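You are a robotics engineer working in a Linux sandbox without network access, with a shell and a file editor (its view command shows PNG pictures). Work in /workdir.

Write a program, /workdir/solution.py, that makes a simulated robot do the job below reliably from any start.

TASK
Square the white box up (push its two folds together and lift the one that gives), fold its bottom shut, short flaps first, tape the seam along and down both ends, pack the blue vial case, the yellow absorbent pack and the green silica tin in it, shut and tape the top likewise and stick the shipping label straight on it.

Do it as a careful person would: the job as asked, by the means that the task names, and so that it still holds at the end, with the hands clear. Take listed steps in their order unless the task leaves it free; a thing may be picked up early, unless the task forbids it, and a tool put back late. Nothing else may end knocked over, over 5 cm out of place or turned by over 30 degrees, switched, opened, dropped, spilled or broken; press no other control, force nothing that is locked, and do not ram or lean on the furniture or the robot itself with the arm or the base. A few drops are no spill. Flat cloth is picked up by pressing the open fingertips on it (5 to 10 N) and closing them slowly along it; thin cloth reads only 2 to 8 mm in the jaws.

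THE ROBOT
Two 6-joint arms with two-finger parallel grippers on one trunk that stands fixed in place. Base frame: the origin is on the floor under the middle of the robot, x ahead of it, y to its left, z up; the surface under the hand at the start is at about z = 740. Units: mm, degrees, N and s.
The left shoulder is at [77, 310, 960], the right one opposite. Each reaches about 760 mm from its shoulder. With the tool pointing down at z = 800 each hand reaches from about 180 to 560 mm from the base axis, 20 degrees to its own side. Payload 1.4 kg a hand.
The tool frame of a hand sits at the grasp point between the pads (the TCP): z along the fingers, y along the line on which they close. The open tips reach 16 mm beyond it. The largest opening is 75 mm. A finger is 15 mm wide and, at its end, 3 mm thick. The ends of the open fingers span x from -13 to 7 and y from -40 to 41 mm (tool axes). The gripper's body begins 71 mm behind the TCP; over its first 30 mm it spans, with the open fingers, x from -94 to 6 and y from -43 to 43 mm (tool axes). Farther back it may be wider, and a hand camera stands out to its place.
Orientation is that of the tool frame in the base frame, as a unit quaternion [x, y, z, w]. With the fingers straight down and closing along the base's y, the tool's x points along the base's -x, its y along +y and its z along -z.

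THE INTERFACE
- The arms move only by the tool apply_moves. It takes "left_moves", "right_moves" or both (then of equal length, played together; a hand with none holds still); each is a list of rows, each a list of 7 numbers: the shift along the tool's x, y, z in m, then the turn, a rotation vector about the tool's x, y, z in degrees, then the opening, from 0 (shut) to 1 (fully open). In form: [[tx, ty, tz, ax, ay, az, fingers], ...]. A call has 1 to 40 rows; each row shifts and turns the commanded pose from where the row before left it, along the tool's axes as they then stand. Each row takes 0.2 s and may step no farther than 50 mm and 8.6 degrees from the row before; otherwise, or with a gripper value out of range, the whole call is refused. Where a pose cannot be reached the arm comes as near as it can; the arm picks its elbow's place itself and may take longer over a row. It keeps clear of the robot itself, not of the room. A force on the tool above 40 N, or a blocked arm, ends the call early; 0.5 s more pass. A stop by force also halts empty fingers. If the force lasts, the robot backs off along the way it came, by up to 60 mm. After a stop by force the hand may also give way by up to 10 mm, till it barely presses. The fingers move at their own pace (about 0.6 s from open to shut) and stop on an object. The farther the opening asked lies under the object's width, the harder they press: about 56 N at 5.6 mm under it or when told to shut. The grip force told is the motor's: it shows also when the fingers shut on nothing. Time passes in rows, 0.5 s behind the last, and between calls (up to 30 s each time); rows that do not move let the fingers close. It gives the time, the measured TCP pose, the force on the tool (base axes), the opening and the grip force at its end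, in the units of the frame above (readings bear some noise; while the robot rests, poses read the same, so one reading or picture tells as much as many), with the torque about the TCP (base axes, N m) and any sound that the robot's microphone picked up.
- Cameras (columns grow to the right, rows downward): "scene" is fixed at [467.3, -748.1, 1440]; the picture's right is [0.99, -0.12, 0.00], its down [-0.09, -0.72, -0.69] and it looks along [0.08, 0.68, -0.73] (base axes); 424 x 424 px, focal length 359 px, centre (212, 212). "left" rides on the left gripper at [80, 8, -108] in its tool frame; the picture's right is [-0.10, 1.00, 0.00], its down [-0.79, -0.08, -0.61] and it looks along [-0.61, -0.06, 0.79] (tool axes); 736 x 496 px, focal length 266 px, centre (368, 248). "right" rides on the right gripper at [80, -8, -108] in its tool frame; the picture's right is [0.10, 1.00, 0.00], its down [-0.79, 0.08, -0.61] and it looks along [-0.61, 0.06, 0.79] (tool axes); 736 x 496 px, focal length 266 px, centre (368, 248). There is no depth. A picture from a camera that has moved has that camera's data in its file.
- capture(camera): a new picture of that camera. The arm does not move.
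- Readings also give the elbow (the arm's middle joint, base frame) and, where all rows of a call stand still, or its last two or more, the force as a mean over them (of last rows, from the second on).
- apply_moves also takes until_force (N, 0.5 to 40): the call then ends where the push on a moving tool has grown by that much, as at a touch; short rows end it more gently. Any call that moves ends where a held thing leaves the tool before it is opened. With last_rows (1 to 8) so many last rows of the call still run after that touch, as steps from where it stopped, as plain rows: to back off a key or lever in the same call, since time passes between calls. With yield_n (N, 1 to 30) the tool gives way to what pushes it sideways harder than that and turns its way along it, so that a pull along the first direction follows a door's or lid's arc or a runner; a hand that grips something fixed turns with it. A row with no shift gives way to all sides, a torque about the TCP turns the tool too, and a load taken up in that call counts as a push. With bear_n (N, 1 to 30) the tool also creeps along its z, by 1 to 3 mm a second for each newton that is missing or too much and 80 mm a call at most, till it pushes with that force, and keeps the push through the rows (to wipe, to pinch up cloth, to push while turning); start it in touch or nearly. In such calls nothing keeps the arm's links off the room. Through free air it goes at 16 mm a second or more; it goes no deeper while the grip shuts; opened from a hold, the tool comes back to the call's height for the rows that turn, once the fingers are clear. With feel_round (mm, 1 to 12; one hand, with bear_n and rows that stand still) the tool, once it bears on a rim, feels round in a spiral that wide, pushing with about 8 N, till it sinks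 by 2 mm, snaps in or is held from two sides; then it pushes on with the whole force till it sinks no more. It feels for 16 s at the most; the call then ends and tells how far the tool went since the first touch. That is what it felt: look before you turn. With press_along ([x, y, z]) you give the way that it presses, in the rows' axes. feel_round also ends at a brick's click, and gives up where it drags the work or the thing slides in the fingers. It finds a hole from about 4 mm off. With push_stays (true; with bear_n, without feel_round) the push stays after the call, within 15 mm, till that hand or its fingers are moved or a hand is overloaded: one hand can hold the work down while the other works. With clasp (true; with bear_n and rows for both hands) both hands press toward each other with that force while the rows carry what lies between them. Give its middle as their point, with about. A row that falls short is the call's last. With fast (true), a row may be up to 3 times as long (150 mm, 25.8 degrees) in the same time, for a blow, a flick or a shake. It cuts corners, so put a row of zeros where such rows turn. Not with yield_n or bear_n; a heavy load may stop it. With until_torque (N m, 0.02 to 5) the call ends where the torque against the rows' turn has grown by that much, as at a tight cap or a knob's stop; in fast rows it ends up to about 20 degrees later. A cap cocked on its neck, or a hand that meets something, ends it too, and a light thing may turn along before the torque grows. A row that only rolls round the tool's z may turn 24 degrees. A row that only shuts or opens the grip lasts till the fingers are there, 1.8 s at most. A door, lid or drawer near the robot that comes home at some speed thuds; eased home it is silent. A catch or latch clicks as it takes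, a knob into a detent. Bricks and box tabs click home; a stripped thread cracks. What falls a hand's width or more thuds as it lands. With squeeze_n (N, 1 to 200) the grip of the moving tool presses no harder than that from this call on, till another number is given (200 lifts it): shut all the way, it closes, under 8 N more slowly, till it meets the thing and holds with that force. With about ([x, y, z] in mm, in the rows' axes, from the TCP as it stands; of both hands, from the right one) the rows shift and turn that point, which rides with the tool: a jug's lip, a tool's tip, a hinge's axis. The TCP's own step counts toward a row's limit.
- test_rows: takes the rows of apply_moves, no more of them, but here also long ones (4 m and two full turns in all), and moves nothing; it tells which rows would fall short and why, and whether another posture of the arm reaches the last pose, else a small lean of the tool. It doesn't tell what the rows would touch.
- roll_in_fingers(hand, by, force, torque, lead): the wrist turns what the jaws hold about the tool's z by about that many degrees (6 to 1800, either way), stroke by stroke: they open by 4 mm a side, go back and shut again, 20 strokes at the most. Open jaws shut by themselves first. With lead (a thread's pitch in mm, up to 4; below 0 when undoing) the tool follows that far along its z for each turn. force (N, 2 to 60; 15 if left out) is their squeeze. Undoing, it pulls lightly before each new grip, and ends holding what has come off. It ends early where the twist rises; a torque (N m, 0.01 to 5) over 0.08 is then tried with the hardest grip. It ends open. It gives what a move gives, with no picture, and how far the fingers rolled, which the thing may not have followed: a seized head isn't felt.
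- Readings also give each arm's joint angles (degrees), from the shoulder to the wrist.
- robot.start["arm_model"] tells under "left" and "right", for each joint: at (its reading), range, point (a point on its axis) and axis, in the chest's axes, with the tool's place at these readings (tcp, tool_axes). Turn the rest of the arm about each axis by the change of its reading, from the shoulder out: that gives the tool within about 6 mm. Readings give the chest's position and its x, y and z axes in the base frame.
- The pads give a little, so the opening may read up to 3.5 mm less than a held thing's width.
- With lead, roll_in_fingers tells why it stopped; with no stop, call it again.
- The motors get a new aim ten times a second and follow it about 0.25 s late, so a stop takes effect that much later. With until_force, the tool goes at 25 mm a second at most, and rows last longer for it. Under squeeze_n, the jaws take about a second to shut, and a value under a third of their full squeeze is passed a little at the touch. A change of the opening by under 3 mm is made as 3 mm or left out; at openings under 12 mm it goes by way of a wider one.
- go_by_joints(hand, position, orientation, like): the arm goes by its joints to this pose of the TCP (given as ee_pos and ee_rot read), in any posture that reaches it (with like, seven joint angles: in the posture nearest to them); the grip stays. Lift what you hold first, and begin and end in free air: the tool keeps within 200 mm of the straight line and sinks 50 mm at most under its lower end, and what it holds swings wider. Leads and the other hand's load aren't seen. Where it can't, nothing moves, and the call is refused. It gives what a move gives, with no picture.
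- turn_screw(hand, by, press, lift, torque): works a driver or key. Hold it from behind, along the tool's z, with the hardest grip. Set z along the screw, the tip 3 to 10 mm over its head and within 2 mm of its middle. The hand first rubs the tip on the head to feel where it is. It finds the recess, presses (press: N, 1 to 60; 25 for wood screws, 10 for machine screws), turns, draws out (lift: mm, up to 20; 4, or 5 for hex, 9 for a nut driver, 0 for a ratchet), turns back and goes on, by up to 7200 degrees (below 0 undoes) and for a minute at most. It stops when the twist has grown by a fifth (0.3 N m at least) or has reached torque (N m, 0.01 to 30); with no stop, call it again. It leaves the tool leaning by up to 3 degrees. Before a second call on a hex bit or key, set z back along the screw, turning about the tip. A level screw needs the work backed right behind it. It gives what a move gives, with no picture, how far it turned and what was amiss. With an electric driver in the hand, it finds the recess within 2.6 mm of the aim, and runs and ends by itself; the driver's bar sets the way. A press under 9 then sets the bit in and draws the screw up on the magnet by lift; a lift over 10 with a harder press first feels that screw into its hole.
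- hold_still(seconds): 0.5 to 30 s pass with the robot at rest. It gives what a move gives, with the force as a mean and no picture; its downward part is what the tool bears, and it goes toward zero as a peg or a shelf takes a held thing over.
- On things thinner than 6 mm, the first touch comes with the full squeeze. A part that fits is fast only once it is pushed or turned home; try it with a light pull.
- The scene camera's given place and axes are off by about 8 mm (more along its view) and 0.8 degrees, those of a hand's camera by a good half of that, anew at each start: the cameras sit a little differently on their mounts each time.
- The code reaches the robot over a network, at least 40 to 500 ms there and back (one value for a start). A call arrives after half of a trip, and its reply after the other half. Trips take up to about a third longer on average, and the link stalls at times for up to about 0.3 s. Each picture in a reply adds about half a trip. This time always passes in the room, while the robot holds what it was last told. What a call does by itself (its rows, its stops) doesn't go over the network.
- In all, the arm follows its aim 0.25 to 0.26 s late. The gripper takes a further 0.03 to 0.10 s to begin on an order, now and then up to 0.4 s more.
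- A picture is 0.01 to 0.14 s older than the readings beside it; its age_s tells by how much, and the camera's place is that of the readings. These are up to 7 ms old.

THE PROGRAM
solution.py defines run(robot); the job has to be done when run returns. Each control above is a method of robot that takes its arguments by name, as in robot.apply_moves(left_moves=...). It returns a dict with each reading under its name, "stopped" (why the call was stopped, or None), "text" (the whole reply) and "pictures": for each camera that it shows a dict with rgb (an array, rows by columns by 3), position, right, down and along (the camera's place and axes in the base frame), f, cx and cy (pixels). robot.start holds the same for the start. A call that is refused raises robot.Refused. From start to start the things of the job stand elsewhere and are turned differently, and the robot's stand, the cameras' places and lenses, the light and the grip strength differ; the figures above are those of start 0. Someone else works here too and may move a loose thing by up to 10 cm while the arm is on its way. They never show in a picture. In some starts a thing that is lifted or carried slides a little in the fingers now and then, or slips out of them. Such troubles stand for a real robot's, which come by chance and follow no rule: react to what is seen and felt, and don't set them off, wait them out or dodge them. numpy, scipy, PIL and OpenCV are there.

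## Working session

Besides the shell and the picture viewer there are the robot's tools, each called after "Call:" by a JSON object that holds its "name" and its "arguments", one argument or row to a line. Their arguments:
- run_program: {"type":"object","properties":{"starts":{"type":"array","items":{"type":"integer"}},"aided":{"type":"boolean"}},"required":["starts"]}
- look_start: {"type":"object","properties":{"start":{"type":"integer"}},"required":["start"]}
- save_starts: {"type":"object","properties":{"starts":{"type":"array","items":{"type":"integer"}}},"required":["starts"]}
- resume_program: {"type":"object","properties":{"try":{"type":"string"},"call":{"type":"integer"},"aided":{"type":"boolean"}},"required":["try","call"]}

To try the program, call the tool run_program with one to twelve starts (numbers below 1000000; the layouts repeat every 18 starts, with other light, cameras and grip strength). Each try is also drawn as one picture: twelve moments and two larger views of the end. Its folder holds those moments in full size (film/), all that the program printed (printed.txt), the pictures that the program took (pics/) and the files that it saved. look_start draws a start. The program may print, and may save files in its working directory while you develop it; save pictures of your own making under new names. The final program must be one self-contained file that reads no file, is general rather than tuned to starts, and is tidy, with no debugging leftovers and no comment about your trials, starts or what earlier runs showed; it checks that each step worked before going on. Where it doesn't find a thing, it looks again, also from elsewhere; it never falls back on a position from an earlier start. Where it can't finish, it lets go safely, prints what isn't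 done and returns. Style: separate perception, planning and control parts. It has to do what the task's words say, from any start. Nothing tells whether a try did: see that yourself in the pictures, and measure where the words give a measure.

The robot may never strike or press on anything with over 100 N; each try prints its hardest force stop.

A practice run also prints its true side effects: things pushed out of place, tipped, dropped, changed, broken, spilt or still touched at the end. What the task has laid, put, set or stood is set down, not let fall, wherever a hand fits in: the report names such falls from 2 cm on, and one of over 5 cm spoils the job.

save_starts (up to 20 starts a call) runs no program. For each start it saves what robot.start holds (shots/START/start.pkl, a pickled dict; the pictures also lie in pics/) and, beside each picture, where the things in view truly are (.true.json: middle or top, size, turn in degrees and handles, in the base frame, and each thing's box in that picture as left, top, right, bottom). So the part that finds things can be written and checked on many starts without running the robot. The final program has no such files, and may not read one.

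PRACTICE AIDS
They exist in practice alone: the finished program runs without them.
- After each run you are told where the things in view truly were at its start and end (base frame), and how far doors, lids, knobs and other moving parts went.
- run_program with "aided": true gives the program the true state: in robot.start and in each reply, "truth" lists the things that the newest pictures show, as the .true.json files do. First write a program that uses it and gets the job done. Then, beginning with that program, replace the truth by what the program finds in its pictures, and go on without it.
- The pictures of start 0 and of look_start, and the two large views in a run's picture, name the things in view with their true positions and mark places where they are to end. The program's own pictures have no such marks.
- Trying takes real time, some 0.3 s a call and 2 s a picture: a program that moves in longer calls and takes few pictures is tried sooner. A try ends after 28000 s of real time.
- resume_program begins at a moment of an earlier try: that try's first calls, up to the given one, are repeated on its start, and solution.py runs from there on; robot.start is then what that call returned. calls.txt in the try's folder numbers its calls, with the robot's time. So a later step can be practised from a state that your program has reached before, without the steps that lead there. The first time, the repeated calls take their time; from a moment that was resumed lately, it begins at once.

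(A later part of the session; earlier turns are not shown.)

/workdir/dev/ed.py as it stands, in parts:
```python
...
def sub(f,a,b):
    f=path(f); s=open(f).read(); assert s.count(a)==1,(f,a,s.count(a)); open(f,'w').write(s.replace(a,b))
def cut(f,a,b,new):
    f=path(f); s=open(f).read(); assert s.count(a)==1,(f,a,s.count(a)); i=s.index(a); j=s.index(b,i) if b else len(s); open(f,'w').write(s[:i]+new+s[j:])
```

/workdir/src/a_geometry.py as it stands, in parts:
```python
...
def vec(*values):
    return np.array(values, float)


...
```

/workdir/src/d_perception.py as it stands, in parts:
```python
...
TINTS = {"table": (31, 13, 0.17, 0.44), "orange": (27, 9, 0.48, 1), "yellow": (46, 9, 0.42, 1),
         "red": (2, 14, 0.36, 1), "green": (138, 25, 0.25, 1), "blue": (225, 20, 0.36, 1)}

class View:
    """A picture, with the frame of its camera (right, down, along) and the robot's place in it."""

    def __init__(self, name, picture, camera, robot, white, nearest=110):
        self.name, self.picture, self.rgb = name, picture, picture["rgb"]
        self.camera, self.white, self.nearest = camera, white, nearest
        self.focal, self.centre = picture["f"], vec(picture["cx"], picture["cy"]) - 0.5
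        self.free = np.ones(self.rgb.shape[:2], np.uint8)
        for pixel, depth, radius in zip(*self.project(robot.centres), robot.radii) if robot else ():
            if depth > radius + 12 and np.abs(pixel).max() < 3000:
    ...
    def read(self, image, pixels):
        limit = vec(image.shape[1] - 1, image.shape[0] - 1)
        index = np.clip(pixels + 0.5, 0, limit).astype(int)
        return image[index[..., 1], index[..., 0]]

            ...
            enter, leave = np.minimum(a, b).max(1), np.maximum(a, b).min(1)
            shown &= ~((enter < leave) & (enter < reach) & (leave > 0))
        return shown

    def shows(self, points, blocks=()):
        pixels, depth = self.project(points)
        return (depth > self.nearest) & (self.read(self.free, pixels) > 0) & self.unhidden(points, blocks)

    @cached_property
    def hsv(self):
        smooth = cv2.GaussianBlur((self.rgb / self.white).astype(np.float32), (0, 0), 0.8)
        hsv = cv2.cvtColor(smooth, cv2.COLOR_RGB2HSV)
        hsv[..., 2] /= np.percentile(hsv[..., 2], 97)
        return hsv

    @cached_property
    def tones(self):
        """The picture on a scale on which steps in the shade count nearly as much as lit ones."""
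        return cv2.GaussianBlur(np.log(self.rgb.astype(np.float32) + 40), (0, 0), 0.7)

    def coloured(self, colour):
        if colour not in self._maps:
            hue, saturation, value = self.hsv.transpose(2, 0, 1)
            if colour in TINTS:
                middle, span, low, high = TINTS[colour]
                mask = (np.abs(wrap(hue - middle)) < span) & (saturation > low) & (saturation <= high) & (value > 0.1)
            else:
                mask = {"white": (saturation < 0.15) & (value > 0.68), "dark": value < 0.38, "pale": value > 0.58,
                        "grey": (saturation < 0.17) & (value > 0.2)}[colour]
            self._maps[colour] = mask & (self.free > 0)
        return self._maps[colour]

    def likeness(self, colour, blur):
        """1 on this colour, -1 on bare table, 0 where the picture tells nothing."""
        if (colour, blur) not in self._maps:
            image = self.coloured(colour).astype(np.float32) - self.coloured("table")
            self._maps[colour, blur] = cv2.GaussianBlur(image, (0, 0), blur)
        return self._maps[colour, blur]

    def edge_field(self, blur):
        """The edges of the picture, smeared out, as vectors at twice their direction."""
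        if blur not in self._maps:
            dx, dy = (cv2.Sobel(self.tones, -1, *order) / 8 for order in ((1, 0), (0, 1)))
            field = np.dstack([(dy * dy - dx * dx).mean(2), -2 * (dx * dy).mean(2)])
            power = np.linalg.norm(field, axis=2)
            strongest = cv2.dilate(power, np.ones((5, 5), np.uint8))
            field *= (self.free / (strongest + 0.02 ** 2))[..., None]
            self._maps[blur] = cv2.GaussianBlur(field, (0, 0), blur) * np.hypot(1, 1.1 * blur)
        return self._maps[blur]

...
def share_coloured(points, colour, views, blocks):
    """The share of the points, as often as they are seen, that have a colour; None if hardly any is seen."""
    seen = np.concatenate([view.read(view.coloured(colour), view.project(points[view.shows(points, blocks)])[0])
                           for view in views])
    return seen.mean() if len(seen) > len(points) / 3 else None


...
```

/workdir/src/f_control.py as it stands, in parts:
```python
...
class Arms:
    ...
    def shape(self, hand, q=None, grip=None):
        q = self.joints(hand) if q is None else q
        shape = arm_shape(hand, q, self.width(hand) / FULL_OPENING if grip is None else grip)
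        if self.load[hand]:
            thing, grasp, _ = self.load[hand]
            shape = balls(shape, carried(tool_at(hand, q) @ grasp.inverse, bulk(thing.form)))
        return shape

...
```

```bash
cd /workdir; ls dev; cat dev/mk.py; ls -la runs/090_start0 | head -30; tail -3 runs/090_start0/calls.txt; cat runs/090_start0/log.txt | tail
```

```text
bench1.pkl
bench13.pkl
bench14.pkl
bench4.pkl
bench8.pkl
boxlib.py
cal_test.py
calba.py
calba2.py
calba3.py
calfit.py
calfree.pkl
calmatch.pkl
calposes.pkl
cam.py
camerr.py
collect.py
crop.py
dry.py
drystubs.py
dryx.py
e1.py
e10.py
e11.py
e2.py
e3.py
e4.py
e5.py
e6.py
e7.py
e8.py
e9.py
ed.py
fake.py
fitkin.py
geo.py
gunlib.py
gunortho.py
harness.py
kin.py
last
layouts.pkl
layouts.py
lib.py
lib0.py
m.py
mk
mk.py
ortho.py
pick_poses.py
rel.py
search1.py
search2.py
search3.py
stiff.py
t.py
t1.py
t10.py
t11.py
t12.py
t13.py
t14.py
t15.py
t16.py
t2.py
t3.py
t4.py
t5.py
t6.py
t7.py
t8.py
t9.py
top.py
tp.py
truecams.pkl
two.py
view.py
vl.py
x0.py
x1.py
x2.py
"""mk.py [FIRST [LAST]] [-s run/tag] [-x extra.py] [-raw] [-final]"""
import sys,glob,base64,zlib,pickle,re
A=sys.argv[1:]; src=''.join(open(f).read() for f in sorted(glob.glob('/workdir/src/[a-y]_*.py')))
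def opt(k):
    if k in A: i=A.index(k); v=A[i+1]; del A[i:i+2]; return v
st,ex=opt('-s'),opt('-x'); N=[int(a) for a in A if a.isdigit()]
if '-final' not in A:
    S=None
    if st:
        r,tag=st.split('/'); d=glob.glob(f'/workdir/runs/{r}*')[0]
        if tag[0]=='l':
            exec(open('/workdir/dev/lib.py').read()); o=loads(open(f'{d}/look{int(tag[1:]):03d}.pkl','rb').read(),Proxy.__new__(Proxy)); b=dumps((o['n'],o['job']))
        else: b=open(f'{d}/cp_{tag}.pkl','rb').read()
        S=base64.b64encode(zlib.compress(b)).decode()
        print(d.split('/')[-1],re.findall(rf'== {tag} call \d+',open(glob.glob(d+'/log.txt')[0] if glob.glob(d+'/log.txt') else d+'/printed.txt').read()))
    src+=open('/workdir/dev/harness.py').read()+f'STATE={S!r}\nFIRST={N[0] if N else 0}\nLAST={N[1] if len(N)>1 else 99}\nRAW={"-raw" in A}\nEXTRA={(open(ex).read() if ex else None)!r}\n'
open('/workdir/solution.py','w').write(src); compile(src,'solution.py','exec')
total 1184
drwxr-xr-x   4 agent agent    4096 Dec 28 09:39 .
drwxr-xr-x 101 agent agent    4096 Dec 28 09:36 ..
-rw-r--r--   1 agent agent     554 Jan  1  1970 calls.txt
-rw-r--r--   1 agent agent    5389 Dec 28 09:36 cp_0.pkl
drwxr-xr-x   2 agent agent    4096 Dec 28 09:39 film
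-rw-r--r--   1 agent agent 1042226 Jan  1  1970 film.png
-rw-r--r--   1 agent agent      35 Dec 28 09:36 log.txt
-rw-r--r--   1 agent agent    1526 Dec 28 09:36 moves.txt
drwxr-xr-x   2 agent agent    4096 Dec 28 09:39 pics
-rw-r--r--   1 agent agent       0 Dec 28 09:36 printed.txt
-rw-r--r--   1 agent agent  128271 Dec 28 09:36 solution.py
27 47.4 s capture
28 47.5 s capture
29 47.6 s capture
== 0 call 0 t=0
   find the things
```

```bash
cd /workdir; cat dev/harness.py; cat dev/lib.py; ls runs/090_start0/pics | head -8; ls runs/090_start0/pics | wc -l; ls runs/090_start1 | head -20; cat dev/cal_test.py | head -60
```

```text
# ---- development harness ----
import pickle,sys,types,time,base64,io,traceback,zlib
np.set_printoptions(precision=1,suppress=True,linewidth=200)
class Proxy:
    def __init__(s,robot,n=0): s.robot=robot; s.n=n; s.start=robot.start; s.Refused=robot.Refused; s.truth={}; s.clock=0
    def __getattr__(s,name):
        f=getattr(s.robot,name)
        def call(**k):
            s.n+=1; o=f(**k); t=o.get('truth') or []; t=t['things'] if isinstance(t,dict) else t
            s.clock=o.get('clock',s.clock)
            if name=='capture':
                for x in t: s.truth[x['name']]=dict(x,n=s.n)
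            if o.get('heard') or o.get('stopped'): print(f'  [{s.n}] heard',o.get('heard'),'stopped',o.get('stopped'))
            odd=[l for l in o.get('text','').split('\n') if l and not l.startswith(('left_','right_','clock','chest','truth','heard','left joints','right joints','stopped'))] if name!='capture' else []
            if odd: print(f'  [{s.n}] TEXT',' '.join(odd)[:300])
            return o
        return call
def _new(c): return object.__new__(c)
class _P(pickle.Pickler):
    def persistent_id(s,o):
        if isinstance(o,Proxy): return 'robot'
        if isinstance(o,(type,types.FunctionType)) and globals().get(o.__name__) is o and o.__module__==__name__: return o.__name__
    def reducer_override(s,o):
        if isinstance(o,Thing): return type(o),tuple(getattr(o,f) for f in o.__dataclass_fields__)
        if isinstance(o,(Load,Aim,Block,Balls)): return type(o),tuple(o)
        if isinstance(o,Frame): return Frame,(o.p,o.R)
        if isinstance(o,(Job,Eyes,Bench)): return _new,(type(o),),o.__dict__
        if isinstance(o,Arms): return _new,(Arms,),{**o.__dict__,'reply':{k:v for k,v in o.reply.items() if k not in('pictures','truth')}}
        return NotImplemented
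class _U(pickle.Unpickler):
    robot=None
    def persistent_load(s,i): return s.robot if i=='robot' else globals()[i]
def dumps(o): b=io.BytesIO(); _P(b).dump(o); return b.getvalue()
def loads(b,robot=None): u=_U(io.BytesIO(b)); u.robot=robot; return u.load()
def f3(p): return f'({p.p[0]:.0f},{p.p[1]:.0f},{p.yaw:.0f})'
def show(t): return f3(t.place)+(f' tip{t.tip:.0f} lean{t.lean:.0f} {np.round(t.flaps).astype(int).tolist()}'.replace(', ',',') if t.name==BOX else '')
def true_of(name,T,n):
    T={k:v for k,v in T.items() if v['n']>n-4}; V=np.array
    if name in (BOX,FLAT):
        if 'white box' not in T: return ''
        if name==FLAT: return f3(level(*T['white box']['centre'][:2],T['white box']['yaw']+90)@Frame((0,-75,0)))
        W={k:T['white box %s wall'%k] for k in ('right','back','left') if 'white box %s wall'%k in T}; F=V(T['white box']['centre'],float)
        if not W: return 'no wall'
        z=-unit(next(iter(W.values()))['axis'])
        if 'back' in W: e=unit(V(W['back']['pivot'],float)-W['back']['centre']); c=(F+W['back']['centre'])/2
        elif 'right' in W: e=unit(V(W['right']['pivot'])-F); c=F+W['right']['centre']-W['right']['pivot']
        else: h=V(W['left']['pivot'],float)-W['left']['centre']; c=F+h; e=unit(F+2*h-W['left']['pivot'])
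        fl=' '.join(f"{k.split()[2][0]}{k.split()[3][0]}{v.get('now',0):.0f}" for k,v in T.items() if k.endswith('flap') and abs(v.get('now',0))>3)
        return f"({c[0]:.0f},{c[1]:.0f},{bearing(e[1],e[0])%180:.0f}) z{c[2]:.0f} tip{np.degrees(np.arccos(z[2])):.0f} wall{next(iter(W.values())).get('now',0):.0f} {fl}"
    k={GUN:'red tape gun',LEAFLET:'box leaflet'}.get(name,name)
    if k not in T: return ''
    f=level(*T[k]['centre'][:2],T[k]['yaw']+90*(name==FEEDER))
    return f3(f@Frame((37.5,8.5,0)) if name==GUN else f)+f" z{T[k]['centre'][2]:.0f}"
COL='marg1 tab1 body1 fing1 marg2 tab2 body2 fing2 arms held edge'.split()
def why(pl,script,lim=3):
    own,oth=pl.shortfalls(script); names=[n for n,r in script.items() for _ in r]; o=[]
    for j in range(own.shape[1]):
        i=own[:,j].argmax()
        if own[i,j]>lim: o.append(f'{COL[j]}@{names[i]}{i}={own[i,j]:.0f}')
    for j in range(oth.shape[1]):
        i=oth[:,j].argmax()
        if oth[i,j]>lim and pl.names[j] not in ITEM_SIZE: o.append(f'{pl.names[j][-6:]}/{i%4}@{names[i//4]}{i//4}={oth[i,j]:.0f}')
    return ' '.join(o)
WHY_SHIFT=False; R_=None; LOOKS={}
def instrument():
    find,plan,look=Bench.find,Planner.plan,Eyes.look
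    def find2(s,name,views,others=()):
        t=time.process_time(); was=s.things.get(name); ok=find(s,name,views,others)
        if R_.n>45 or not ok: print(f'  [{R_.n}] {name[-6:]}',show(s.things[name]) if ok else 'NOT FOUND, guess '+(show(was) if was else ''),'T',true_of(name,R_.truth,R_.n),f'{time.process_time()-t:.0f}s')
        return ok
    def plan2(s,rec):
        t=time.process_time(); w=rec.write
        while hasattr(w,'func'): w=w.func
        try: p=plan(s,rec)
        except Trouble:
            p=s._tune(rec,rec.station,ITEM_SIZE); print(' FAIL',w.__name__,f3(p.place or s.thing.place),why(s,p.script)); raise
        if p.place and WHY_SHIFT: h=s._tune(rec,None,ITEM_SIZE); print('   here',f3(s.thing.place),why(s,h.script))
        print(f' {w.__name__}','->'+f3(p.place) if p.place else '',f'w{p.worst:.1f} {time.process_time()-t:.0f}s',[k[-4:] for k in p.in_the_way] or '',why(s,p.script)); return p
    def look2(s,*names,**k):
        vs=look(s,*names,**k)
        if s.scene is not None:
            d=dict(n=R_.n,job=JOB,views=[(v.name,{**v.picture,'rgb':cv2.imencode('.jpg',v.rgb,[1,97])[1]},v.camera,cv2.imencode('.png',v.free)[1],v.white) for v in vs],things=dict(JOB.things),truth=dict(R_.truth),tools={h:s.arms.tool(h) for h in HANDS},load=dict(s.arms.load),bench=(JOB.bench.near,JOB.bench.right,JOB.bench.left))
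            open(f'look{R_.n:03d}.pkl','wb').write(dumps(d))
        return vs
    play=Arms._play
    def play2(s,tracks,options):
        try: return play(s,tracks,options)
        finally:
            f=sys._getframe(2)
            while f.f_code.co_name in('follow','grip','travel','move'): f=f.f_back
            o=f'{R_.n} {f.f_code.co_name} {len(next(iter(tracks.values())))}r'
            for h in tracks:
                a=tracks[h][-1]; t=s.tool(h); o+=f" | {h[0]} at {(a.tool@a.at).round().astype(int)} off {t@a.at-a.tool@a.at} {t.apart(a.tool)[1]:.0f}d ask {a.push.round().astype(int)} push {s.pushing(h,a.at).round().astype(int)} F {np.round(s.reply[h+'_force']).astype(int)} w {s.width(h):.1f}"
            open('moves.txt','a').write(' '.join(o.split()).replace('[ ','[')+'\n')
    Arms._play=play2
    rec=Job.recover
    def rec2(s): checkpoint(f'r{R_.n}'); return rec(s)
    Job.recover=rec2
    Bench.find,Planner.plan,Eyes.look=find2,plan2,look2
def checkpoint(tag):
    open(f'cp_{tag}.pkl','wb').write(dumps((R_.n,JOB))); print(f'== {tag} call {R_.n} t={R_.clock:.0f}',flush=True)
def snap(tag=''):
    JOB.eyes.look(); print(f'  [{R_.n}] {tag}',true_of(BOX,R_.truth,R_.n))
def run(robot):
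    global R_,JOB
    R_=Proxy(robot); instrument()
    import builtins
    def say(*a,**k):
        t=' '.join(map(str,a)); open('log.txt','a').write(t+'\n')
        if EXTRA or t.startswith(('A try','ERR',' FAIL','Giving','END')): builtins.print((f'[{R_.n}] ' if not EXTRA else '')+t[:230],flush=True)
    globals()['print']=say
    if STATE: R_.n,JOB=loads(zlib.decompress(base64.b64decode(STATE)),R_)
    else: JOB=Job(R_)
    job=JOB
    try:
        if EXTRA: exec(EXTRA,globals(),) 
        for k,(what,step) in enumerate(job.steps()):
            if FIRST<=k<LAST:
                checkpoint(k); print('  ',what)
                job.persist(step) if hasattr(job,'persist') and not RAW else step()
        checkpoint(min(LAST,99)); print('END',f'cpu {time.process_time():.0f}')
    except Exception:
        e=sys.exc_info(); print('ERR',repr(e[1])[:200],[f'{f.name}:{f.lineno}' for f in traceback.extract_tb(e[2])][1:]); checkpoint('err')
import pickle,glob,time,sys
for f in sorted(glob.glob('/workdir/src/[a-y]_*.py')): exec(compile(open(f).read(),f,'exec'))
exec(open('/workdir/dev/harness.py').read())
np.set_printoptions(precision=1,suppress=True,linewidth=200)
def given(p): return Frame(p['position'],np.column_stack([p['right'],p['down'],p['along']]))
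def mkview(p,white=np.ones(3)):
    c=p['cam']; robot=balls(*(arm_shape(h,p['q'][h],p['w'][h]/75) for h in HANDS))
    return View(c,p,given(p) if c=='scene' else tool_at(c,p['q'][c])@camera_mount(c),robot,white)
def truth_of(log):
    T={}
    for p in log:
        t=p['truth'] or []; t=t['things'] if isinstance(t,dict) else t
        for x in t: T[x['name']]=x
    return T
def true_frames(T):
    o={}
    for n,k,d in ((CASE,CASE,0),(PACK,PACK,0),(TIN,TIN,0),(GUN,'red tape gun',0),(FEEDER,'label feeder',90)):
        if k in T: o[n]=level(*T[k]['centre'][:2],T[k]['yaw']+d)
    if GUN in o: o[GUN]=o[GUN]@Frame((37.5,8.5,0))
    if 'white box' in T: o[FLAT]=level(*T['white box']['centre'][:2],T['white box']['yaw']+90)@Frame((0,-75,0))
    if 'box leaflet' in T: o[LEAFLET]=level(*T['box leaflet']['centre'][:2],T['box leaflet']['yaw']+90)@Frame((-96.5,0,0))
    return o
def overlay(view,model,blocks=(),scale=1):
    im=cv2.resize(view.rgb[:,:,::-1],None,fx=scale,fy=scale,interpolation=cv2.INTER_CUBIC); m=cv2.resize(view.free,im.shape[1::-1])==0; im[m]=(im[m]*0.7+[60,0,0]).astype(np.uint8)
    s=view.shows(model.edges,[*model.blocks,*blocks]); u=(view.project(model.edges[s])[0]+.5)*scale-.5
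    for x in u: cv2.circle(im,tuple((x*16).astype(int).tolist()),20,(255,0,255),-1,cv2.LINE_AA,4)
    return im
def montage(ims,cols,w=None,name='a'):
    if w: ims=[cv2.resize(i,(w,int(i.shape[0]*w/i.shape[1])),interpolation=cv2.INTER_AREA) for i in ims]
    H=max(i.shape[0] for i in ims); W=max(i.shape[1] for i in ims); ims=[cv2.copyMakeBorder(i,0,H-i.shape[0],0,W-i.shape[1],0) for i in ims]; ims+=[ims[0]*0]*(-len(ims)%cols)
    cv2.imwrite(f'/workdir/v/{name}.png',np.vstack([np.hstack(ims[i:i+cols]) for i in range(0,len(ims),cols)]))
def diff(a,b,period=360): return np.r_[(a.p-b.p)[:2],wrap(a.yaw-b.yaw,period)]

def look_of(r,n):
    o=loads(open(glob.glob(f'/workdir/runs/{r}*/look{int(n):03d}.pkl')[0],'rb').read()); vs=[]
    for name,p,cam,free,white in o['views']:
        v=View(name,{**p,'rgb':cv2.imdecode(p['rgb'],1)},cam,None,white); v.free=cv2.imdecode(free,0); vs.append(v)
    b=Bench(); b.near,b.right,b.left=o['bench']; b.things.update(o['things']); o['views'],o['bench']=vs,b; return o
000_left.json
000_left.png
000_right.json
000_right.png
000_scene.json
000_scene.png
005_left.json
005_left.png
42
calls.txt
cp_0.pkl
cp_1.pkl
cp_10.pkl
cp_11.pkl
cp_12.pkl
cp_2.pkl
cp_3.pkl
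cp_4.pkl
cp_5.pkl
cp_6.pkl
cp_7.pkl
cp_8.pkl
cp_9.pkl
cp_99.pkl
film
film.png
log.txt
look033.pkl
look044.pkl
import pickle,sys,time
exec(open('/workdir/src/a_geometry.py').read())
np.set_printoptions(precision=2,suppress=True,linewidth=200)
log=pickle.load(open('/workdir/runs/005_start4/calib.pkl','rb'))
def canon(hand,j):
    s=-SIDE[hand]; return vec(s*j[0],j[1],j[3],j[4],s*(j[5]-90),s*j[6])
sift=cv2.SIFT_create(1500,contrastThreshold=0.02,enable_precise_upscale=True)
yy,xx=np.mgrid[:496,:736]; mask=(~((yy>200)&(np.abs(xx-368)<110+(yy-200)*1.0)&(np.abs(xx-368)<240))).astype(np.uint8)*255
F=[]
for l in log:
    k,d=sift.detectAndCompute(cv2.cvtColor(l[5]['rgb'],cv2.COLOR_RGB2GRAY),mask)
    u=np.array([p.pt for p in k])+0.5
    F.append((unit(np.c_[(u-[368,248])/265.8,np.ones(len(u))]),np.sqrt(d/d.sum(1,keepdims=True))))
print([len(f[0]) for f in F])
Q=[canon(l[0],l[1]) for l in log]
M={}
for i,j in combinations(range(len(log)),2):
    D=2-2*F[i][1]@F[j][1].T; o=np.argpartition(D,1,axis=1)[:,:2]; r=np.arange(len(D))
    ok=(D[r,o[:,0]]<0.6*D[r,o[:,1]])&(D.argmin(0)[o[:,0]]==r); M[i,j]=F[i][0][ok],F[j][0][o[ok,0]]
def cams(x,idx):
    o=[]
    for i in idx:
        h=log[i][0]; y=x[12*HANDS.index(h):][:12]; o.append(tool_at(h,Q[i]+y[:6])@camera_mount(h)@Frame(y[6:9],rot(y[9:])))
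    return np.array([c.p for c in o]),np.array([c.R for c in o])
SIG=np.tile([0.7,0.7,0.7,2,2,3,4,4,4,0.8,0.8,0.8],2)
def solve(idx):
    I,J,A,B=[],[],[],[]
    for (a,i),(b,j) in combinations(enumerate(idx),2):
        p,q=M[i,j]; I+=[a]*len(p);J+=[b]*len(p);A.append(p);B.append(q)
    A=np.vstack(A);B=np.vstack(B); I=np.array(I);J=np.array(J)
    def err(x):
        P,R=cams(x,idx); a=np.einsum('nij,nj->ni',R[I],A); b=np.einsum('nij,nj->ni',R[J],B); t=unit(P[I]-P[J])
        return (np.cross(a,b)*t).sum(1)/np.sqrt((np.cross(a,t)**2).sum(1)+(np.cross(b,t)**2).sum(1))*266
    x=np.zeros(24)
    for sc in (16,8,4,2,1,1):
        e=err(x); w=1/(1+(e/sc)**2); cnt=np.bincount(I*50+J,w)[I*50+J]; w=w/np.sqrt(1+cnt/6)/max(sc,1)
        x=least_squares(lambda x:np.r_[err(x)*w,x/SIG],x,max_nfev=4).x
    e=err(x); return x,(np.abs(e)<1.5).sum(),len(e)
work={h:[joints_at(h,Frame((x,y*SIDE[h],z),rot_z(-SIDE[h]*a)@rot_y(-t)@DOWN)) for x,y,z,a,t in ((450,110,760,20,20),(420,110,830,0,78),(430,50,950,40,30),(480,400,760,0,20))] for h in HANDS}
def tcp(x): return np.array([tool_at(h,q+x[12*k:][:6]).p for k,h in enumerate(HANDS) for q in work[h]])
x0,n,N=solve(list(range(44))); print(x0.reshape(2,12),n,N)
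ref=np.r_[0.4,0.68,-0.7,1.25,0.5,-4.24,np.zeros(6),0.3,-0.23,0.88,-1.73,0.71,2.89,np.zeros(6)]
print('vs ref',(tcp(x0)-tcp(ref)).round(1).tolist())
rng=np.random.default_rng(0)
for k in range(6):
    idx=sorted(list(rng.choice(22,8,replace=False))+list(22+rng.choice(22,8,replace=False))); t=time.time(); x,n,N=solve(idx)
    print(n,N,np.linalg.norm(tcp(x)-tcp(ref),axis=1).round(1),round(time.time()-t,1))
```

```bash
cd /workdir; cat src/a_geometry.py src/b_shapes.py src/f_control.py
```

```text
"""Sets up a flat carton, packs it, tapes it shut and labels it, with two arms.

The parts are: geometry, models of the things, perception, planning, control and the job.
Lengths are in mm, angles in degrees and forces in N, in the robot's base frame.
"""
from collections import namedtuple
from contextlib import suppress
from dataclasses import dataclass, replace
from functools import cached_property, lru_cache, partial
from itertools import accumulate, combinations, product

import cv2
import numpy as np
from scipy.optimize import least_squares
from scipy.spatial.distance import cdist
from scipy.spatial.transform import Rotation


class Trouble(Exception):
    """A step cannot be done, or did not work."""


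class NoRoom(Trouble):
    """No way of doing a step is within reach and clear of all else."""


# ======================================================================================
# Geometry
# ======================================================================================

def vec(*values):
    return np.array(values, float)


ZERO, UP, EYE = vec(0, 0, 0), vec(0, 0, 1), np.eye(3)
TABLE = 740.0


def unit(v):
    v = np.asarray(v, float)
    return v / np.linalg.norm(v, axis=-1, keepdims=True)


def sin(angle):
    return np.sin(np.radians(angle))


def cos(angle):
    return np.cos(np.radians(angle))


def tan(angle):
    return np.tan(np.radians(angle))


def bearing(y, x):
    return np.degrees(np.arctan2(y, x))


def wrap(angle, period=360):
    return (angle + period / 2) % period - period / 2


def rot_x(angle):
    c, s = cos(angle), sin(angle)
    return np.array([[1, 0, 0], [0, c, -s], [0, s, c]])


def rot_y(angle):
    c, s = cos(angle), sin(angle)
    return np.array([[c, 0, s], [0, 1, 0], [-s, 0, c]])


def rot_z(angle):
    c, s = cos(angle), sin(angle)
    return np.array([[c, -s, 0], [s, c, 0], [0, 0, 1]])


def rot(turn):
    return cv2.Rodrigues(np.radians(turn))[0]


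def turn_of(R):
    return Rotation.from_matrix(R).as_rotvec(degrees=True)


def axes(z, x):
    """The orientation with this z axis whose x axis lies nearest to x."""
    z, x = unit(z), np.asarray(x, float)
    x = unit(x - z * (x @ z))
    y = z[[1, 2, 0]] * x[[2, 0, 1]] - z[[2, 0, 1]] * x[[1, 2, 0]]
    return np.array([x, y, z]).T


def line(a, b, spacing):
    a, b = np.asarray(a, float), np.asarray(b, float)
    return np.linspace(a, b, int(np.linalg.norm(b - a) / spacing) + 2)


class Frame:
    """A place and an orientation. With @ it carries another frame, or points."""

    def __init__(self, p=ZERO, R=EYE):
        self.p, self.R = np.asarray(p, float), R

    def __matmul__(self, other):
        if isinstance(other, Frame):
            return Frame(self.p + self.R @ other.p, self.R @ other.R)
        return self.p + np.asarray(other, float) @ self.R.T

    @property
    def inverse(self):
        return Frame(-self.p @ self.R, self.R.T)

    @property
    def yaw(self):
        return bearing(self.R[1, 0], self.R[0, 0])

    def shifted(self, shift):
        return Frame(self.p + shift, self.R)

    def raised(self, height):
        return self.shifted(UP * height)

    def backed(self, distance):
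        return self.shifted(-distance * self.R[:, 2])

    def apart(self, other):
        """The distance and the angle to another frame."""
        return np.linalg.norm(other.p - self.p), np.linalg.norm(turn_of(self.R.T @ other.R))

    def toward(self, other, share):
        return Frame(self.p + (other.p - self.p) * share,
                     self.R @ rot(turn_of(self.R.T @ other.R) * share))


def level(x, y, yaw, z=TABLE):
    return Frame((x, y, z), rot_z(yaw))


def placing(point, at, R):
    """The frame with orientation R that has its own point at the given place."""
    return Frame(at - R @ np.asarray(point, float), R)


# --- the arms -------------------------------------------------------------------------

HANDS = ("left", "right")
SIDE = {"left": 1.0, "right": -1.0}
OTHER = {"left": "right", "right": "left"}
JOINT_LOW, JOINT_HIGH = vec(-148, -88, 2, -88, -88, -118), vec(148, 118, 175, 88, 88, 118)
JOINT_AXES = (2, 1, 1, 1, 0, 2)
JOINT_STIFFNESS = vec(320, 320, 320, 15, 14.5, 11)          # N m per radian
LINKS = vec((20, 0, 0), (0, 0, 264), (-60, 0, 245), (0, 0, 74), (0, 0, 0), (44, 0, 166.3))
FULL_OPENING = 75.0
DOWN = axes((0, 0, -1), (-1, 0, 0))


def arm_base(hand):
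    return vec(60, 300 * SIDE[hand], 960)


def chain(hand, q):
    """The frames of the six joints and of the tool."""
    frames = [Frame(arm_base(hand), rot_z(q[0]))]
    turns = rot_y(q[1]), rot_y(q[2]), rot_y(q[3]), rot_x(q[4]), rot_z(q[5]), EYE
    for link, turn in zip(LINKS, turns):
        frames.append(frames[-1] @ Frame(link, turn))
    return frames


def tool_at(hand, q):
    return chain(hand, q)[-1]


def joints_at(hand, tool):
    """The joint angles for a pose of the tool; they pass their limits if it is out of reach."""
    wrist = tool @ -LINKS[5] - arm_base(hand)
    swing = bearing(wrist[1], wrist[0])
    R = rot_z(-swing) @ tool.R
    sideways = -np.degrees(np.arcsin(np.clip(R[1, 2], -1, 1)))
    pitch = (bearing(R[0, 2], R[2, 2]) + 60) % 360 - 60
    out = np.hypot(wrist[0], wrist[1]) - LINKS[0, 0] - LINKS[3, 2] * sin(pitch)
    height = wrist[2] - LINKS[3, 2] * cos(pitch)
    upper, fore = LINKS[1, 2], np.linalg.norm(LINKS[2])
    bend_cos = (out ** 2 + height ** 2 - upper ** 2 - fore ** 2) / (2 * upper * fore)
    bend = np.degrees(np.arccos(np.clip(bend_cos, -1, 1)) - 2 * max(bend_cos - 1, 0))
    shoulder = bearing(out, height) - bearing(fore * sin(bend), upper + fore * bend_cos)
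    elbow = bend + bearing(-LINKS[2, 0], LINKS[2, 2])
    roll = Frame(ZERO, (rot_y(pitch) @ rot_x(sideways)).T @ R).yaw
    return vec(swing, shoulder, elbow, pitch - shoulder - elbow, sideways, roll)


def joint_margin(q):
    """How far the joints are from their limits, and the arm, in mm, from its full stretch."""
    bend = q[2] - bearing(-LINKS[2, 0], LINKS[2, 2])
    return min((q - JOINT_LOW).min(), (JOINT_HIGH - q).min(), (bend ** 2 / 51 if bend > 0 else bend) - 1)


def jacobian(hand, q, point):
    """How far a point that rides with the tool moves (m) for a radian of each joint."""
    frames = chain(hand, q)[:6]
    directions = np.array([f.R[:, k] for f, k in zip(frames, JOINT_AXES)])
    return np.cross(directions, (point - np.array([f.p for f in frames])) / 1000).T


def camera_mount(hand):
    side = SIDE[hand]
    return Frame((80, 8 * side, -108), axes((-0.61, -0.06 * side, 0.79), (-0.10 * side, 1, 0)))


# ======================================================================================
# Models of the robot and the things
# ======================================================================================

Block = namedtuple("Block", "frame half")
Balls = namedtuple("Balls", "centres radii")


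def block(centre, size, R=EYE):
    return Block(Frame(centre, R), np.asarray(size, float) / 2)


def balls(*groups):
    """Joins groups of centres, each with one radius or with its own radii."""
    groups = [(np.atleast_2d(centres), radius) for centres, radius in groups]
    return Balls(np.vstack([c for c, _ in groups]),
                 np.concatenate([np.zeros(len(c)) + radius for c, radius in groups]))


def carried(frame, shape):
    return Balls(frame @ shape.centres, shape.radii)


def gaps(shape, blocks):
    """The distance from the nearest ball of the shape to each block."""
    places, halves = np.array([(b.frame.p, b.half) for b in blocks]).transpose(1, 0, 2)[..., None]
    local = np.array([b.frame.R.T for b in blocks]) @ (shape.centres.T.copy() - places)
    beyond = np.abs(local) - halves
    distance = np.sqrt((np.maximum(beyond, 0) ** 2).sum(1)) + np.minimum(beyond.max(1), 0)
    return (distance - shape.radii).min(1)


def gap_between(a, b):
    """The room between two arms. The robot stops them short, as if their links were thicker."""
    def facing(shape, other):
        beyond = shape.centres - np.clip(shape.centres, other.centres.min(0), other.centres.max(0))
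        distance = np.linalg.norm(beyond, axis=1)
        return distance < max(distance.min() + 1, 180)

    i, j = facing(a, b), facing(b, a)
    return (cdist(a.centres[i], b.centres[j]) - 1.7 * (a.radii[i, None] + b.radii[j])).min()


def finger_points():
    """Points on the skin of one finger of a shut gripper, in the tool's axes."""
    sections = ((16, -12, 3), (-19, -33, 10), (-45, -55, 19), (-68, -94, 27))
    points = []
    for lower, upper in zip(sections, sections[1:]):
        for z, fin, thickness in np.linspace(lower, upper, 3, endpoint=upper is sections[-1]):
            points += [line((fin, y, z), (6, y, z), 16) for y in (0, thickness)]
    return np.vstack(points)


FINGER = finger_points()
PALM = np.array(list(product(np.linspace(-88, 0, 7), np.linspace(-39, 39, 6), (-77, -95))))
ARM_LINKS = {1: balls((line((0, 0, 60), (0, 0, 264), 35), 48)),
             2: balls((line((-60, 0, 30), (-60, 0, 245), 25), 36)),
             3: balls((line((0, -20, 0), (0, 20, 0), 20), 38), (line(ZERO, (0, 0, 74), 25), 36)),
             4: balls((line((-45, 0, 0), (20, 0, 0), 20), 36))}
TRUNK = [block((20, 0, 840), (300, 900, 110)), block((20, 0, 1100), (90, 90, 500))]
TABLE_TOP = block((900, 0, TABLE - 50), (1280, 2000, 100))


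@lru_cache(maxsize=64)
def hand_shape(hand, grip):
    """Balls that fill the gripper and its camera, in the tool's axes."""
    finger = FINGER + vec(0, grip * FULL_OPENING / 2, 0)
    camera = camera_mount(hand).p
    return balls((finger, 0), (finger * vec(1, -1, 1), 0), (PALM, 7),
                 (line((-10, 0, -112), camera, 10), 6), (camera + vec(2, 0, -2), 17),
                 (line((-44, 0, -125), (-44, 0, -166), 14), 35))


def arm_shape(hand, q, grip):
    frames = chain(hand, q)
    links = [carried(frames[k], shape) for k, shape in ARM_LINKS.items()]
    return balls(carried(frames[-1], hand_shape(hand, grip)), *links)


# ======================================================================================
# Control
# ======================================================================================

# What a hand carries: the thing as it lay, the tool's frame in that of the thing, and its weight.
Load = namedtuple("Load", "thing grasp weight")


class Arms:
    """Moves both arms by true poses of their tools, allowing for their soft, offset joints."""

    def __init__(self, robot):
        self.robot, self.reply = robot, robot.start
        self.offsets = {hand: np.zeros(6) for hand in HANDS}
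        self.load = dict.fromkeys(HANDS)
        self.aim = {hand: Aim(self.tool(hand), 1.0) for hand in HANDS}
        self.told = {hand: tool_at(hand, self.readings(hand)) for hand in HANDS}

    # --- readings ---

    def readings(self, hand):
        j, side = self.reply[hand + "_joint angles"], -SIDE[hand]
        return vec(side * j[0], j[1], j[3], j[4], side * (j[5] - 90), side * j[6])

    def joints(self, hand):
        return self.readings(hand) + self.offsets[hand]

    def tool(self, hand):
        return tool_at(hand, self.joints(hand))

    def width(self, hand):
        return self.reply[hand + "_grip_width"]

    def pushing(self, hand, at=FINGERTIP):
        """The force that the hand exerts, judged by how far its joints give."""
        give = np.radians(joints_at(hand, self.told[hand]) - self.readings(hand))
        trust = 1 / vec(1.2, 1.2, 1.2, 0.1, 0.1, 0.08)
        levers = jacobian(hand, self.joints(hand), self.tool(hand) @ at).T
        return np.linalg.lstsq(levers * trust[:, None], JOINT_STIFFNESS * give * trust, rcond=None)[0]

    def shape(self, hand, q=None, grip=None):
        q = self.joints(hand) if q is None else q
        shape = arm_shape(hand, q, self.width(hand) / FULL_OPENING if grip is None else grip)
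        if self.load[hand]:
            thing, grasp, _ = self.load[hand]
            shape = balls(shape, carried(tool_at(hand, q) @ grasp.inverse, bulk(thing.form)))
        return shape

    def recalibrate(self, offsets):
        self.offsets = offsets
        for hand in HANDS:
            q = joints_at(hand, self.told[hand]) + offsets[hand]
            self.aim[hand] = Aim(tool_at(hand, q), self.aim[hand].grip)

    def anchor(self, hand):
        """Makes the robot's own idea of the commanded pose the same as the one kept here."""
        told = self.told[hand]
        self._call(self.robot.go_by_joints, hand=hand, position=told.p.tolist(),
                   orientation=Rotation.from_matrix(told.R).as_quat().tolist(),
                   like=list(self.reply[hand + "_joint angles"]))

    def relax(self, *hands):
        """Makes the hands aim for where they are."""
        for hand in hands:
            self.aim[hand] = Aim(self.tool(hand), self.aim[hand].grip)
            self.told[hand] = tool_at(hand, self.readings(hand))
            with suppress(Trouble):
                self.anchor(hand)

    # --- moves ---

    def move(self, step=30.0, turn=6.0, squeeze=None, touch=None, **ways):
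        """Leads each named hand straight through its aims, in step with the other one.

        With touch, the move ends at a push of that many newtons; the result tells whether it did.
        """
        ways = {hand: [as_aim(aim) for aim in (way if isinstance(way, list) else [way])]
                for hand, way in ways.items()}
        tracks = {hand: [self.aim[hand]] for hand in ways}
        for k in range(max(map(len, ways.values()))):
            legs = {hand: (tracks[hand][-1], way[min(k, len(way) - 1)]) for hand, way in ways.items()}
            count = max(rows_needed(a, b, step, turn) for a, b in legs.values())
            for hand, (a, b) in legs.items():
                tracks[hand] += [between(a, b, (i + 1) / count) for i in range(count)]
        options = {"squeeze_n": squeeze, "until_force": touch}
        stopped = self._play({hand: track[1:] for hand, track in tracks.items()},
                             {name: value for name, value in options.items() if value})
        if stopped and not touch:
            raise Trouble("a move was stopped: " + stopped)
        return bool(stopped)

    def follow(self, poses, step=6.0, turn=3.0, **how):
        """Goes through the poses of a script."""
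        ways = {hand: [self.aim[hand]] for hand in HANDS if any(hand in pose.aims for pose in poses)}
        for pose, (hand, way) in product(poses, ways.items()):
            way.append(pose.aims.get(hand, way[-1]))
        return self.move(step, turn, **how, **{hand: way[1:] for hand, way in ways.items()})

    def grip(self, squeeze=200, **grips):
        self.move(squeeze=squeeze, **{hand: [self.aim[hand]._replace(grip=grip)] * 2
                                      for hand, grip in grips.items()})

    def withdraw(self, hand):
        """Lets go of whatever is in the fingers, and draws the hand back as far as its joints allow."""
        self.grip(**{hand: min(self.width(hand) + 14, FULL_OPENING) / FULL_OPENING})
        tool = self.aim[hand].tool
        for away in (tool.backed(80), tool.backed(40).raised(40), tool.raised(50), tool.backed(30)):
            if joint_margin(joints_at(hand, away)) > 3:
                self.move(8, **{hand: away})
                return

    def travel(self, blocks, **goals):
        """Takes each named hand to its aim through free air."""
        goals = {hand: as_aim(goal) for hand, goal in goals.items()}
        goals = {hand: between(self.aim[hand], goal, 1.0) for hand, goal in goals.items()}
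        routes = self._routes(blocks, goals)
        for stage in [routes] if self._fit_together(routes, goals) else [[r] for r in routes]:
            count = max(len(way) for _, way in stage)
            self.move(step=45, turn=7.5, **{
                hand: [Aim(tool_at(hand, way[min(k, len(way) - 1)]), goals[hand].grip)
                       for k in range(count)] for hand, way in stage})

    def _routes(self, blocks, goals):
        """The ways of the hands, in an order in which they can be gone one after the other."""
        failure = None
        for order in (list(goals), list(goals)[::-1])[:len(goals)]:
            at, routes = {hand: joints_at(hand, self.aim[hand].tool) for hand in HANDS}, []
            try:
                for hand in order:
                    goal, other = joints_at(hand, goals[hand].tool), OTHER[hand]
                    if joint_margin(goal) < 0:
                        raise Trouble(f"the {hand} hand cannot reach its goal")
                    grip = goals[hand].grip
                    route = Route(hand, lambda q: self.shape(hand, q, grip), blocks,
                                  self.shape(other, at[other]), at[hand], goal)
                    if route.ends[1][1] < -3:
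                        raise Trouble(f"the {hand} hand has no room at its goal")
                    way = route.find()
                    routes.append((hand, np.vstack([joint_line(a, b, 6) for a, b in zip(way, way[1:])])))
                    at[hand] = goal
                return routes
            except Trouble as trouble:
                failure = trouble
        raise failure

    def _fit_together(self, routes, goals):
        if len(routes) < 2:
            return True
        apart = [gap_between(*(self.shape(hand, way[min(k, len(way) - 1)], goals[hand].grip)
                               for hand, way in routes))
                 for k in range(max(len(way) for _, way in routes))]
        return min(apart) >= min(2 * TRAVEL_GAP, apart[0], apart[-1])

    def _command(self, hand, aim):
        """The pose to tell the robot so that the tool is at its aim and pushes as it should."""
        q = joints_at(hand, aim.tool)
        torque = jacobian(hand, q, aim.tool @ aim.at).T @ aim.push
        if self.load[hand]:
            _, grasp, weight = self.load[hand]
            torque += jacobian(hand, q, (aim.tool @ grasp.inverse).p)[2] * weight
        q = q - self.offsets[hand] + np.degrees(torque / JOINT_STIFFNESS)
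        if joint_margin(q) < 0:
            raise Trouble(f"the {hand} hand cannot reach {aim.tool.p.round()}")
        return tool_at(hand, q)

    def _play(self, tracks, options):
        commands = {hand: [self.told[hand]] + [self._command(hand, aim) for aim in track]
                    for hand, track in tracks.items()}
        count = len(next(iter(tracks.values())))
        for first in range(0, count, 40):
            part = range(first, min(first + 40, count))
            rows = {hand + "_moves": [row(*commands[hand][k:k + 2], tracks[hand][k].grip) for k in part]
                    for hand in tracks}
            self._call(self.robot.apply_moves, **rows, **options)
            for hand in tracks:
                self.aim[hand], self.told[hand] = tracks[hand][part[-1]], commands[hand][part[-1] + 1]
            stopped, fell_short = self.reply["stopped"], "out of reach" in self.reply["text"]
            if stopped or fell_short:
                self.relax(*tracks)
                if fell_short:
                    raise Trouble("an arm fell short of its aim")
                return stopped
        return None

    def _call(self, control, **arguments):
        try:
            self.reply = control(**arguments)
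        except self.robot.Refused as refusal:
            raise Trouble(f"the robot refused a move: {refusal}") from refusal


def as_aim(goal):
    return goal if isinstance(goal, Aim) else Aim(goal)


def rows_needed(a, b, step, turn):
    distance, angle = a.tool.apart(b.tool)
    return int(max(1, np.ceil(max(distance / step, angle / turn, np.linalg.norm(b.push - a.push) / 3))))


def between(a, b, share):
    return Aim(a.tool.toward(b.tool, share), a.grip if b.grip is None else b.grip,
               a.push + (b.push - a.push) * share, a.at + (b.at - a.at) * share)


def row(before, after, grip):
    change = before.inverse @ after
    return [*(change.p / 1000).tolist(), *turn_of(change.R).tolist(), float(grip)]
```

```bash
cd /workdir; sed -i 's/if 0<int(n)<=29:/if 0<int(n) and len(P)<18:/' dev/mem.py; export OMP_NUM_THREADS=1; python dev/mem.py 090_start0; cat runs/090_start0/calls.txt | tr '\n' ';'; env | grep -i thread; nproc
```

```text
(123, 123, 439)
mount_from_fingers  (137, 160, 449) 0.2s
mount_from_fingers  (137, 163, 449) 0.1s
matched_rays  (159, 215, 530) 1.5s
fit_features  (159, 215, 530) 0.7s
fit_things  (603, 603, 974) 1.8s
{'left': array([-1.3,  0. , -0.9, -1. ,  0.9,  0.6]), 'right': array([-1.6,  0. ,  0.1,  2. ,  0.9, -2.8])}
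find blue vial case (883, 883, 1253) 1.7s
find yellow absorbent pack (923, 923, 1294) 0.5s
find green silica tin (979, 979, 1349) 0.4s
find tape gun (1278, 1278, 1648) 2.5s
find label feeder (1333, 1333, 1704) 1.5s
find leaflet (1418, 1418, 1789) 1.2s
find flat box (1418, 1418, 1789) 0.5s
(1434, 1434, 1805) {'flat box': '(526,-170,27)', 'blue vial case': '(520,98,-56)', 'yellow absorbent pack': '(472,269,-25)', 'green silica tin': '(433,-384,0)', 'tape gun': '(648,-506,25)', 'label feeder': '(671,171,3)', 'leaflet': '(834,-188,3)'} 16.779404825
1 0.8 s go_by_joints;2 1.6 s go_by_joints;3 5.2 s apply_moves;4 5.3 s capture;5 5.4 s capture;6 11.5 s apply_moves;7 11.6 s capture;8 11.7 s capture;9 11.8 s capture;10 15.4 s apply_moves;11 15.5 s capture;12 15.7 s capture;13 17.7 s apply_moves;14 17.8 s capture;15 17.9 s capture;16 23.4 s apply_moves;17 23.5 s capture;18 23.6 s capture;19 27.1 s apply_moves;20 27.1 s capture;21 27.3 s capture;22 36.0 s apply_moves;23 40.7 s apply_moves;24 40.8 s capture;25 40.9 s capture;26 47.3 s apply_moves;27 47.4 s capture;28 47.5 s capture;29 47.6 s capture;OMP_NUM_THREADS=1
1
```

```bash
cd /workdir; cat dev/ed.py; grep -n "hsv\|coloured(\|likeness\|edge_field\|_maps" src/*.py | grep -v "^src/d_"; cat > dev/t.py <<'E'
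from ed import *
f='src/d_perception.py'
sub(f,'''        limit = vec(image.shape[1] - 1, image.shape[0] - 1)
        index = np.clip(pixels + 0.5, 0, limit).astype(int)
''','''        """The values at some pixels of a map of the picture, which may be a whole number of times smaller."""
        limit, step = vec(image.shape[1] - 1, image.shape[0] - 1), round(len(self.rgb) / len(image))
        index = np.clip(pixels / step + 0.5, 0, limit).astype(int)
''')
cut(f,'''    @cached_property
    def hsv(self):''','''    @cached_property
    def tones''','''    @cached_property
    def coloured(self):
        """For each colour, where the picture has it."""
        smooth = cv2.GaussianBlur((self.rgb / self.white).astype(np.float32), (0, 0), 0.8)
        hue, saturation, value = cv2.split(cv2.cvtColor(smooth, cv2.COLOR_RGB2HSV))
        value /= np.percentile(value, 97)
        masks = {"white": (saturation < 0.15) & (value > 0.68), "dark": value < 0.38, "pale": value > 0.58,
                 "grey": (saturation < 0.17) & (value > 0.2)}
        for colour, (middle, span, low, high) in TINTS.items():
            apart = np.abs(hue - middle)
            masks[colour] = ((np.minimum(apart, 360 - apart) < span) & (value > 0.1)
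                             & (saturation > low) & (saturation <= high))
        return {colour: mask & (self.free > 0) for colour, mask in masks.items()}

''')
cut(f,'''    def coloured(self, colour):''','''    def likeness''','')
sub(f,'''            image = self.coloured(colour).astype(np.float32) - self.coloured("table")
            self._maps[colour, blur] = cv2.GaussianBlur(image, (0, 0), blur)
''','''            self._maps[colour, blur] = smeared(self.coloured[colour].astype(np.float32) - self.coloured["table"], blur)
''')
sub(f,'''            field *= (self.free / (strongest + 0.02 ** 2))[..., None]
            self._maps[blur] = cv2.GaussianBlur(field, (0, 0), blur) * np.hypot(1, 1.1 * blur)
''','''            field *= (self.free / (strongest + 0.02 ** 2))[..., None] * np.hypot(1, 1.1 * blur)
            self._maps[blur] = smeared(field, blur)
''')
sub(f,'''class View:
''','''def smeared(image, blur):
    """A blurred copy, no finer than it need be."""
    step = 1 + blur // 2
    return cv2.GaussianBlur(image, (0, 0), blur)[::step, ::step].astype(np.float16)


class View:
''')
s=open(f).read().replace('view.coloured(colour)','view.coloured[colour]'); open(f,'w').write(s)
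E
PYTHONPATH=dev python dev/t.py; grep -n "coloured" src/d_perception.py; export OMP_NUM_THREADS=1; python dev/mem.py 090_start0
```

```text
def path(f): return '/workdir/src/'+f.replace('src/','').replace('.py','')+'.py'
def sub(f,a,b):
    f=path(f); s=open(f).read(); assert s.count(a)==1,(f,a,s.count(a)); open(f,'w').write(s.replace(a,b))
def cut(f,a,b,new):
    f=path(f); s=open(f).read(); assert s.count(a)==1,(f,a,s.count(a)); i=s.index(a); j=s.index(b,i) if b else len(s); open(f,'w').write(s[:i]+new+s[j:])
src/g_job.py:68:            share = share_coloured(points, colour, views, self.bench.blocks())
src/g_job.py:416:        if (share_coloured(self.box.frame @ INSIDE, MODELS[name].colours[0], view, ()) or 0) < 0.02:
src/g_job.py:430:        if (share_coloured(feeder @ LABEL_BED, "pale", self.eyes.look("left"), ()) or 0) > 0.35:
68:    def coloured(self):
89:            self._maps[colour, blur] = smeared(self.coloured[colour].astype(np.float32) - self.coloured["table"], blur)
250:def share_coloured(points, colour, views, blocks):
252:    seen = np.concatenate([view.read(view.coloured[colour], view.project(points[view.shows(points, blocks)])[0])
448:        votes += shown * sum(view.read(view.coloured[colour], pixels) for colour in colours)
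(123, 123, 439)
mount_from_fingers  (137, 160, 449) 0.2s
mount_from_fingers  (137, 163, 449) 0.1s
matched_rays  (159, 215, 530) 1.8s
fit_features  (159, 215, 530) 0.7s
fit_things  (324, 324, 694) 1.7s
{'left': array([-1.3,  0. , -0.9, -1. ,  0.9,  0.6]), 'right': array([-1.6,  0. ,  0.1,  2. ,  0.9, -2.8])}
find blue vial case (360, 360, 730) 1.6s
find yellow absorbent pack (360, 360, 730) 0.4s
find green silica tin (360, 360, 730) 0.3s
find tape gun (413, 413, 783) 2.2s
find label feeder (422, 425, 792) 1.5s
find leaflet (434, 434, 804) 1.1s
find flat box (435, 435, 805) 0.5s
(442, 442, 812) {'flat box': '(526,-170,27)', 'blue vial case': '(520,98,-56)', 'yellow absorbent pack': '(472,269,-25)', 'green silica tin': '(433,-384,1)', 'tape gun': '(648,-506,25)', 'label feeder': '(671,171,3)', 'leaflet': '(834,-188,3)'} 15.775775496
```

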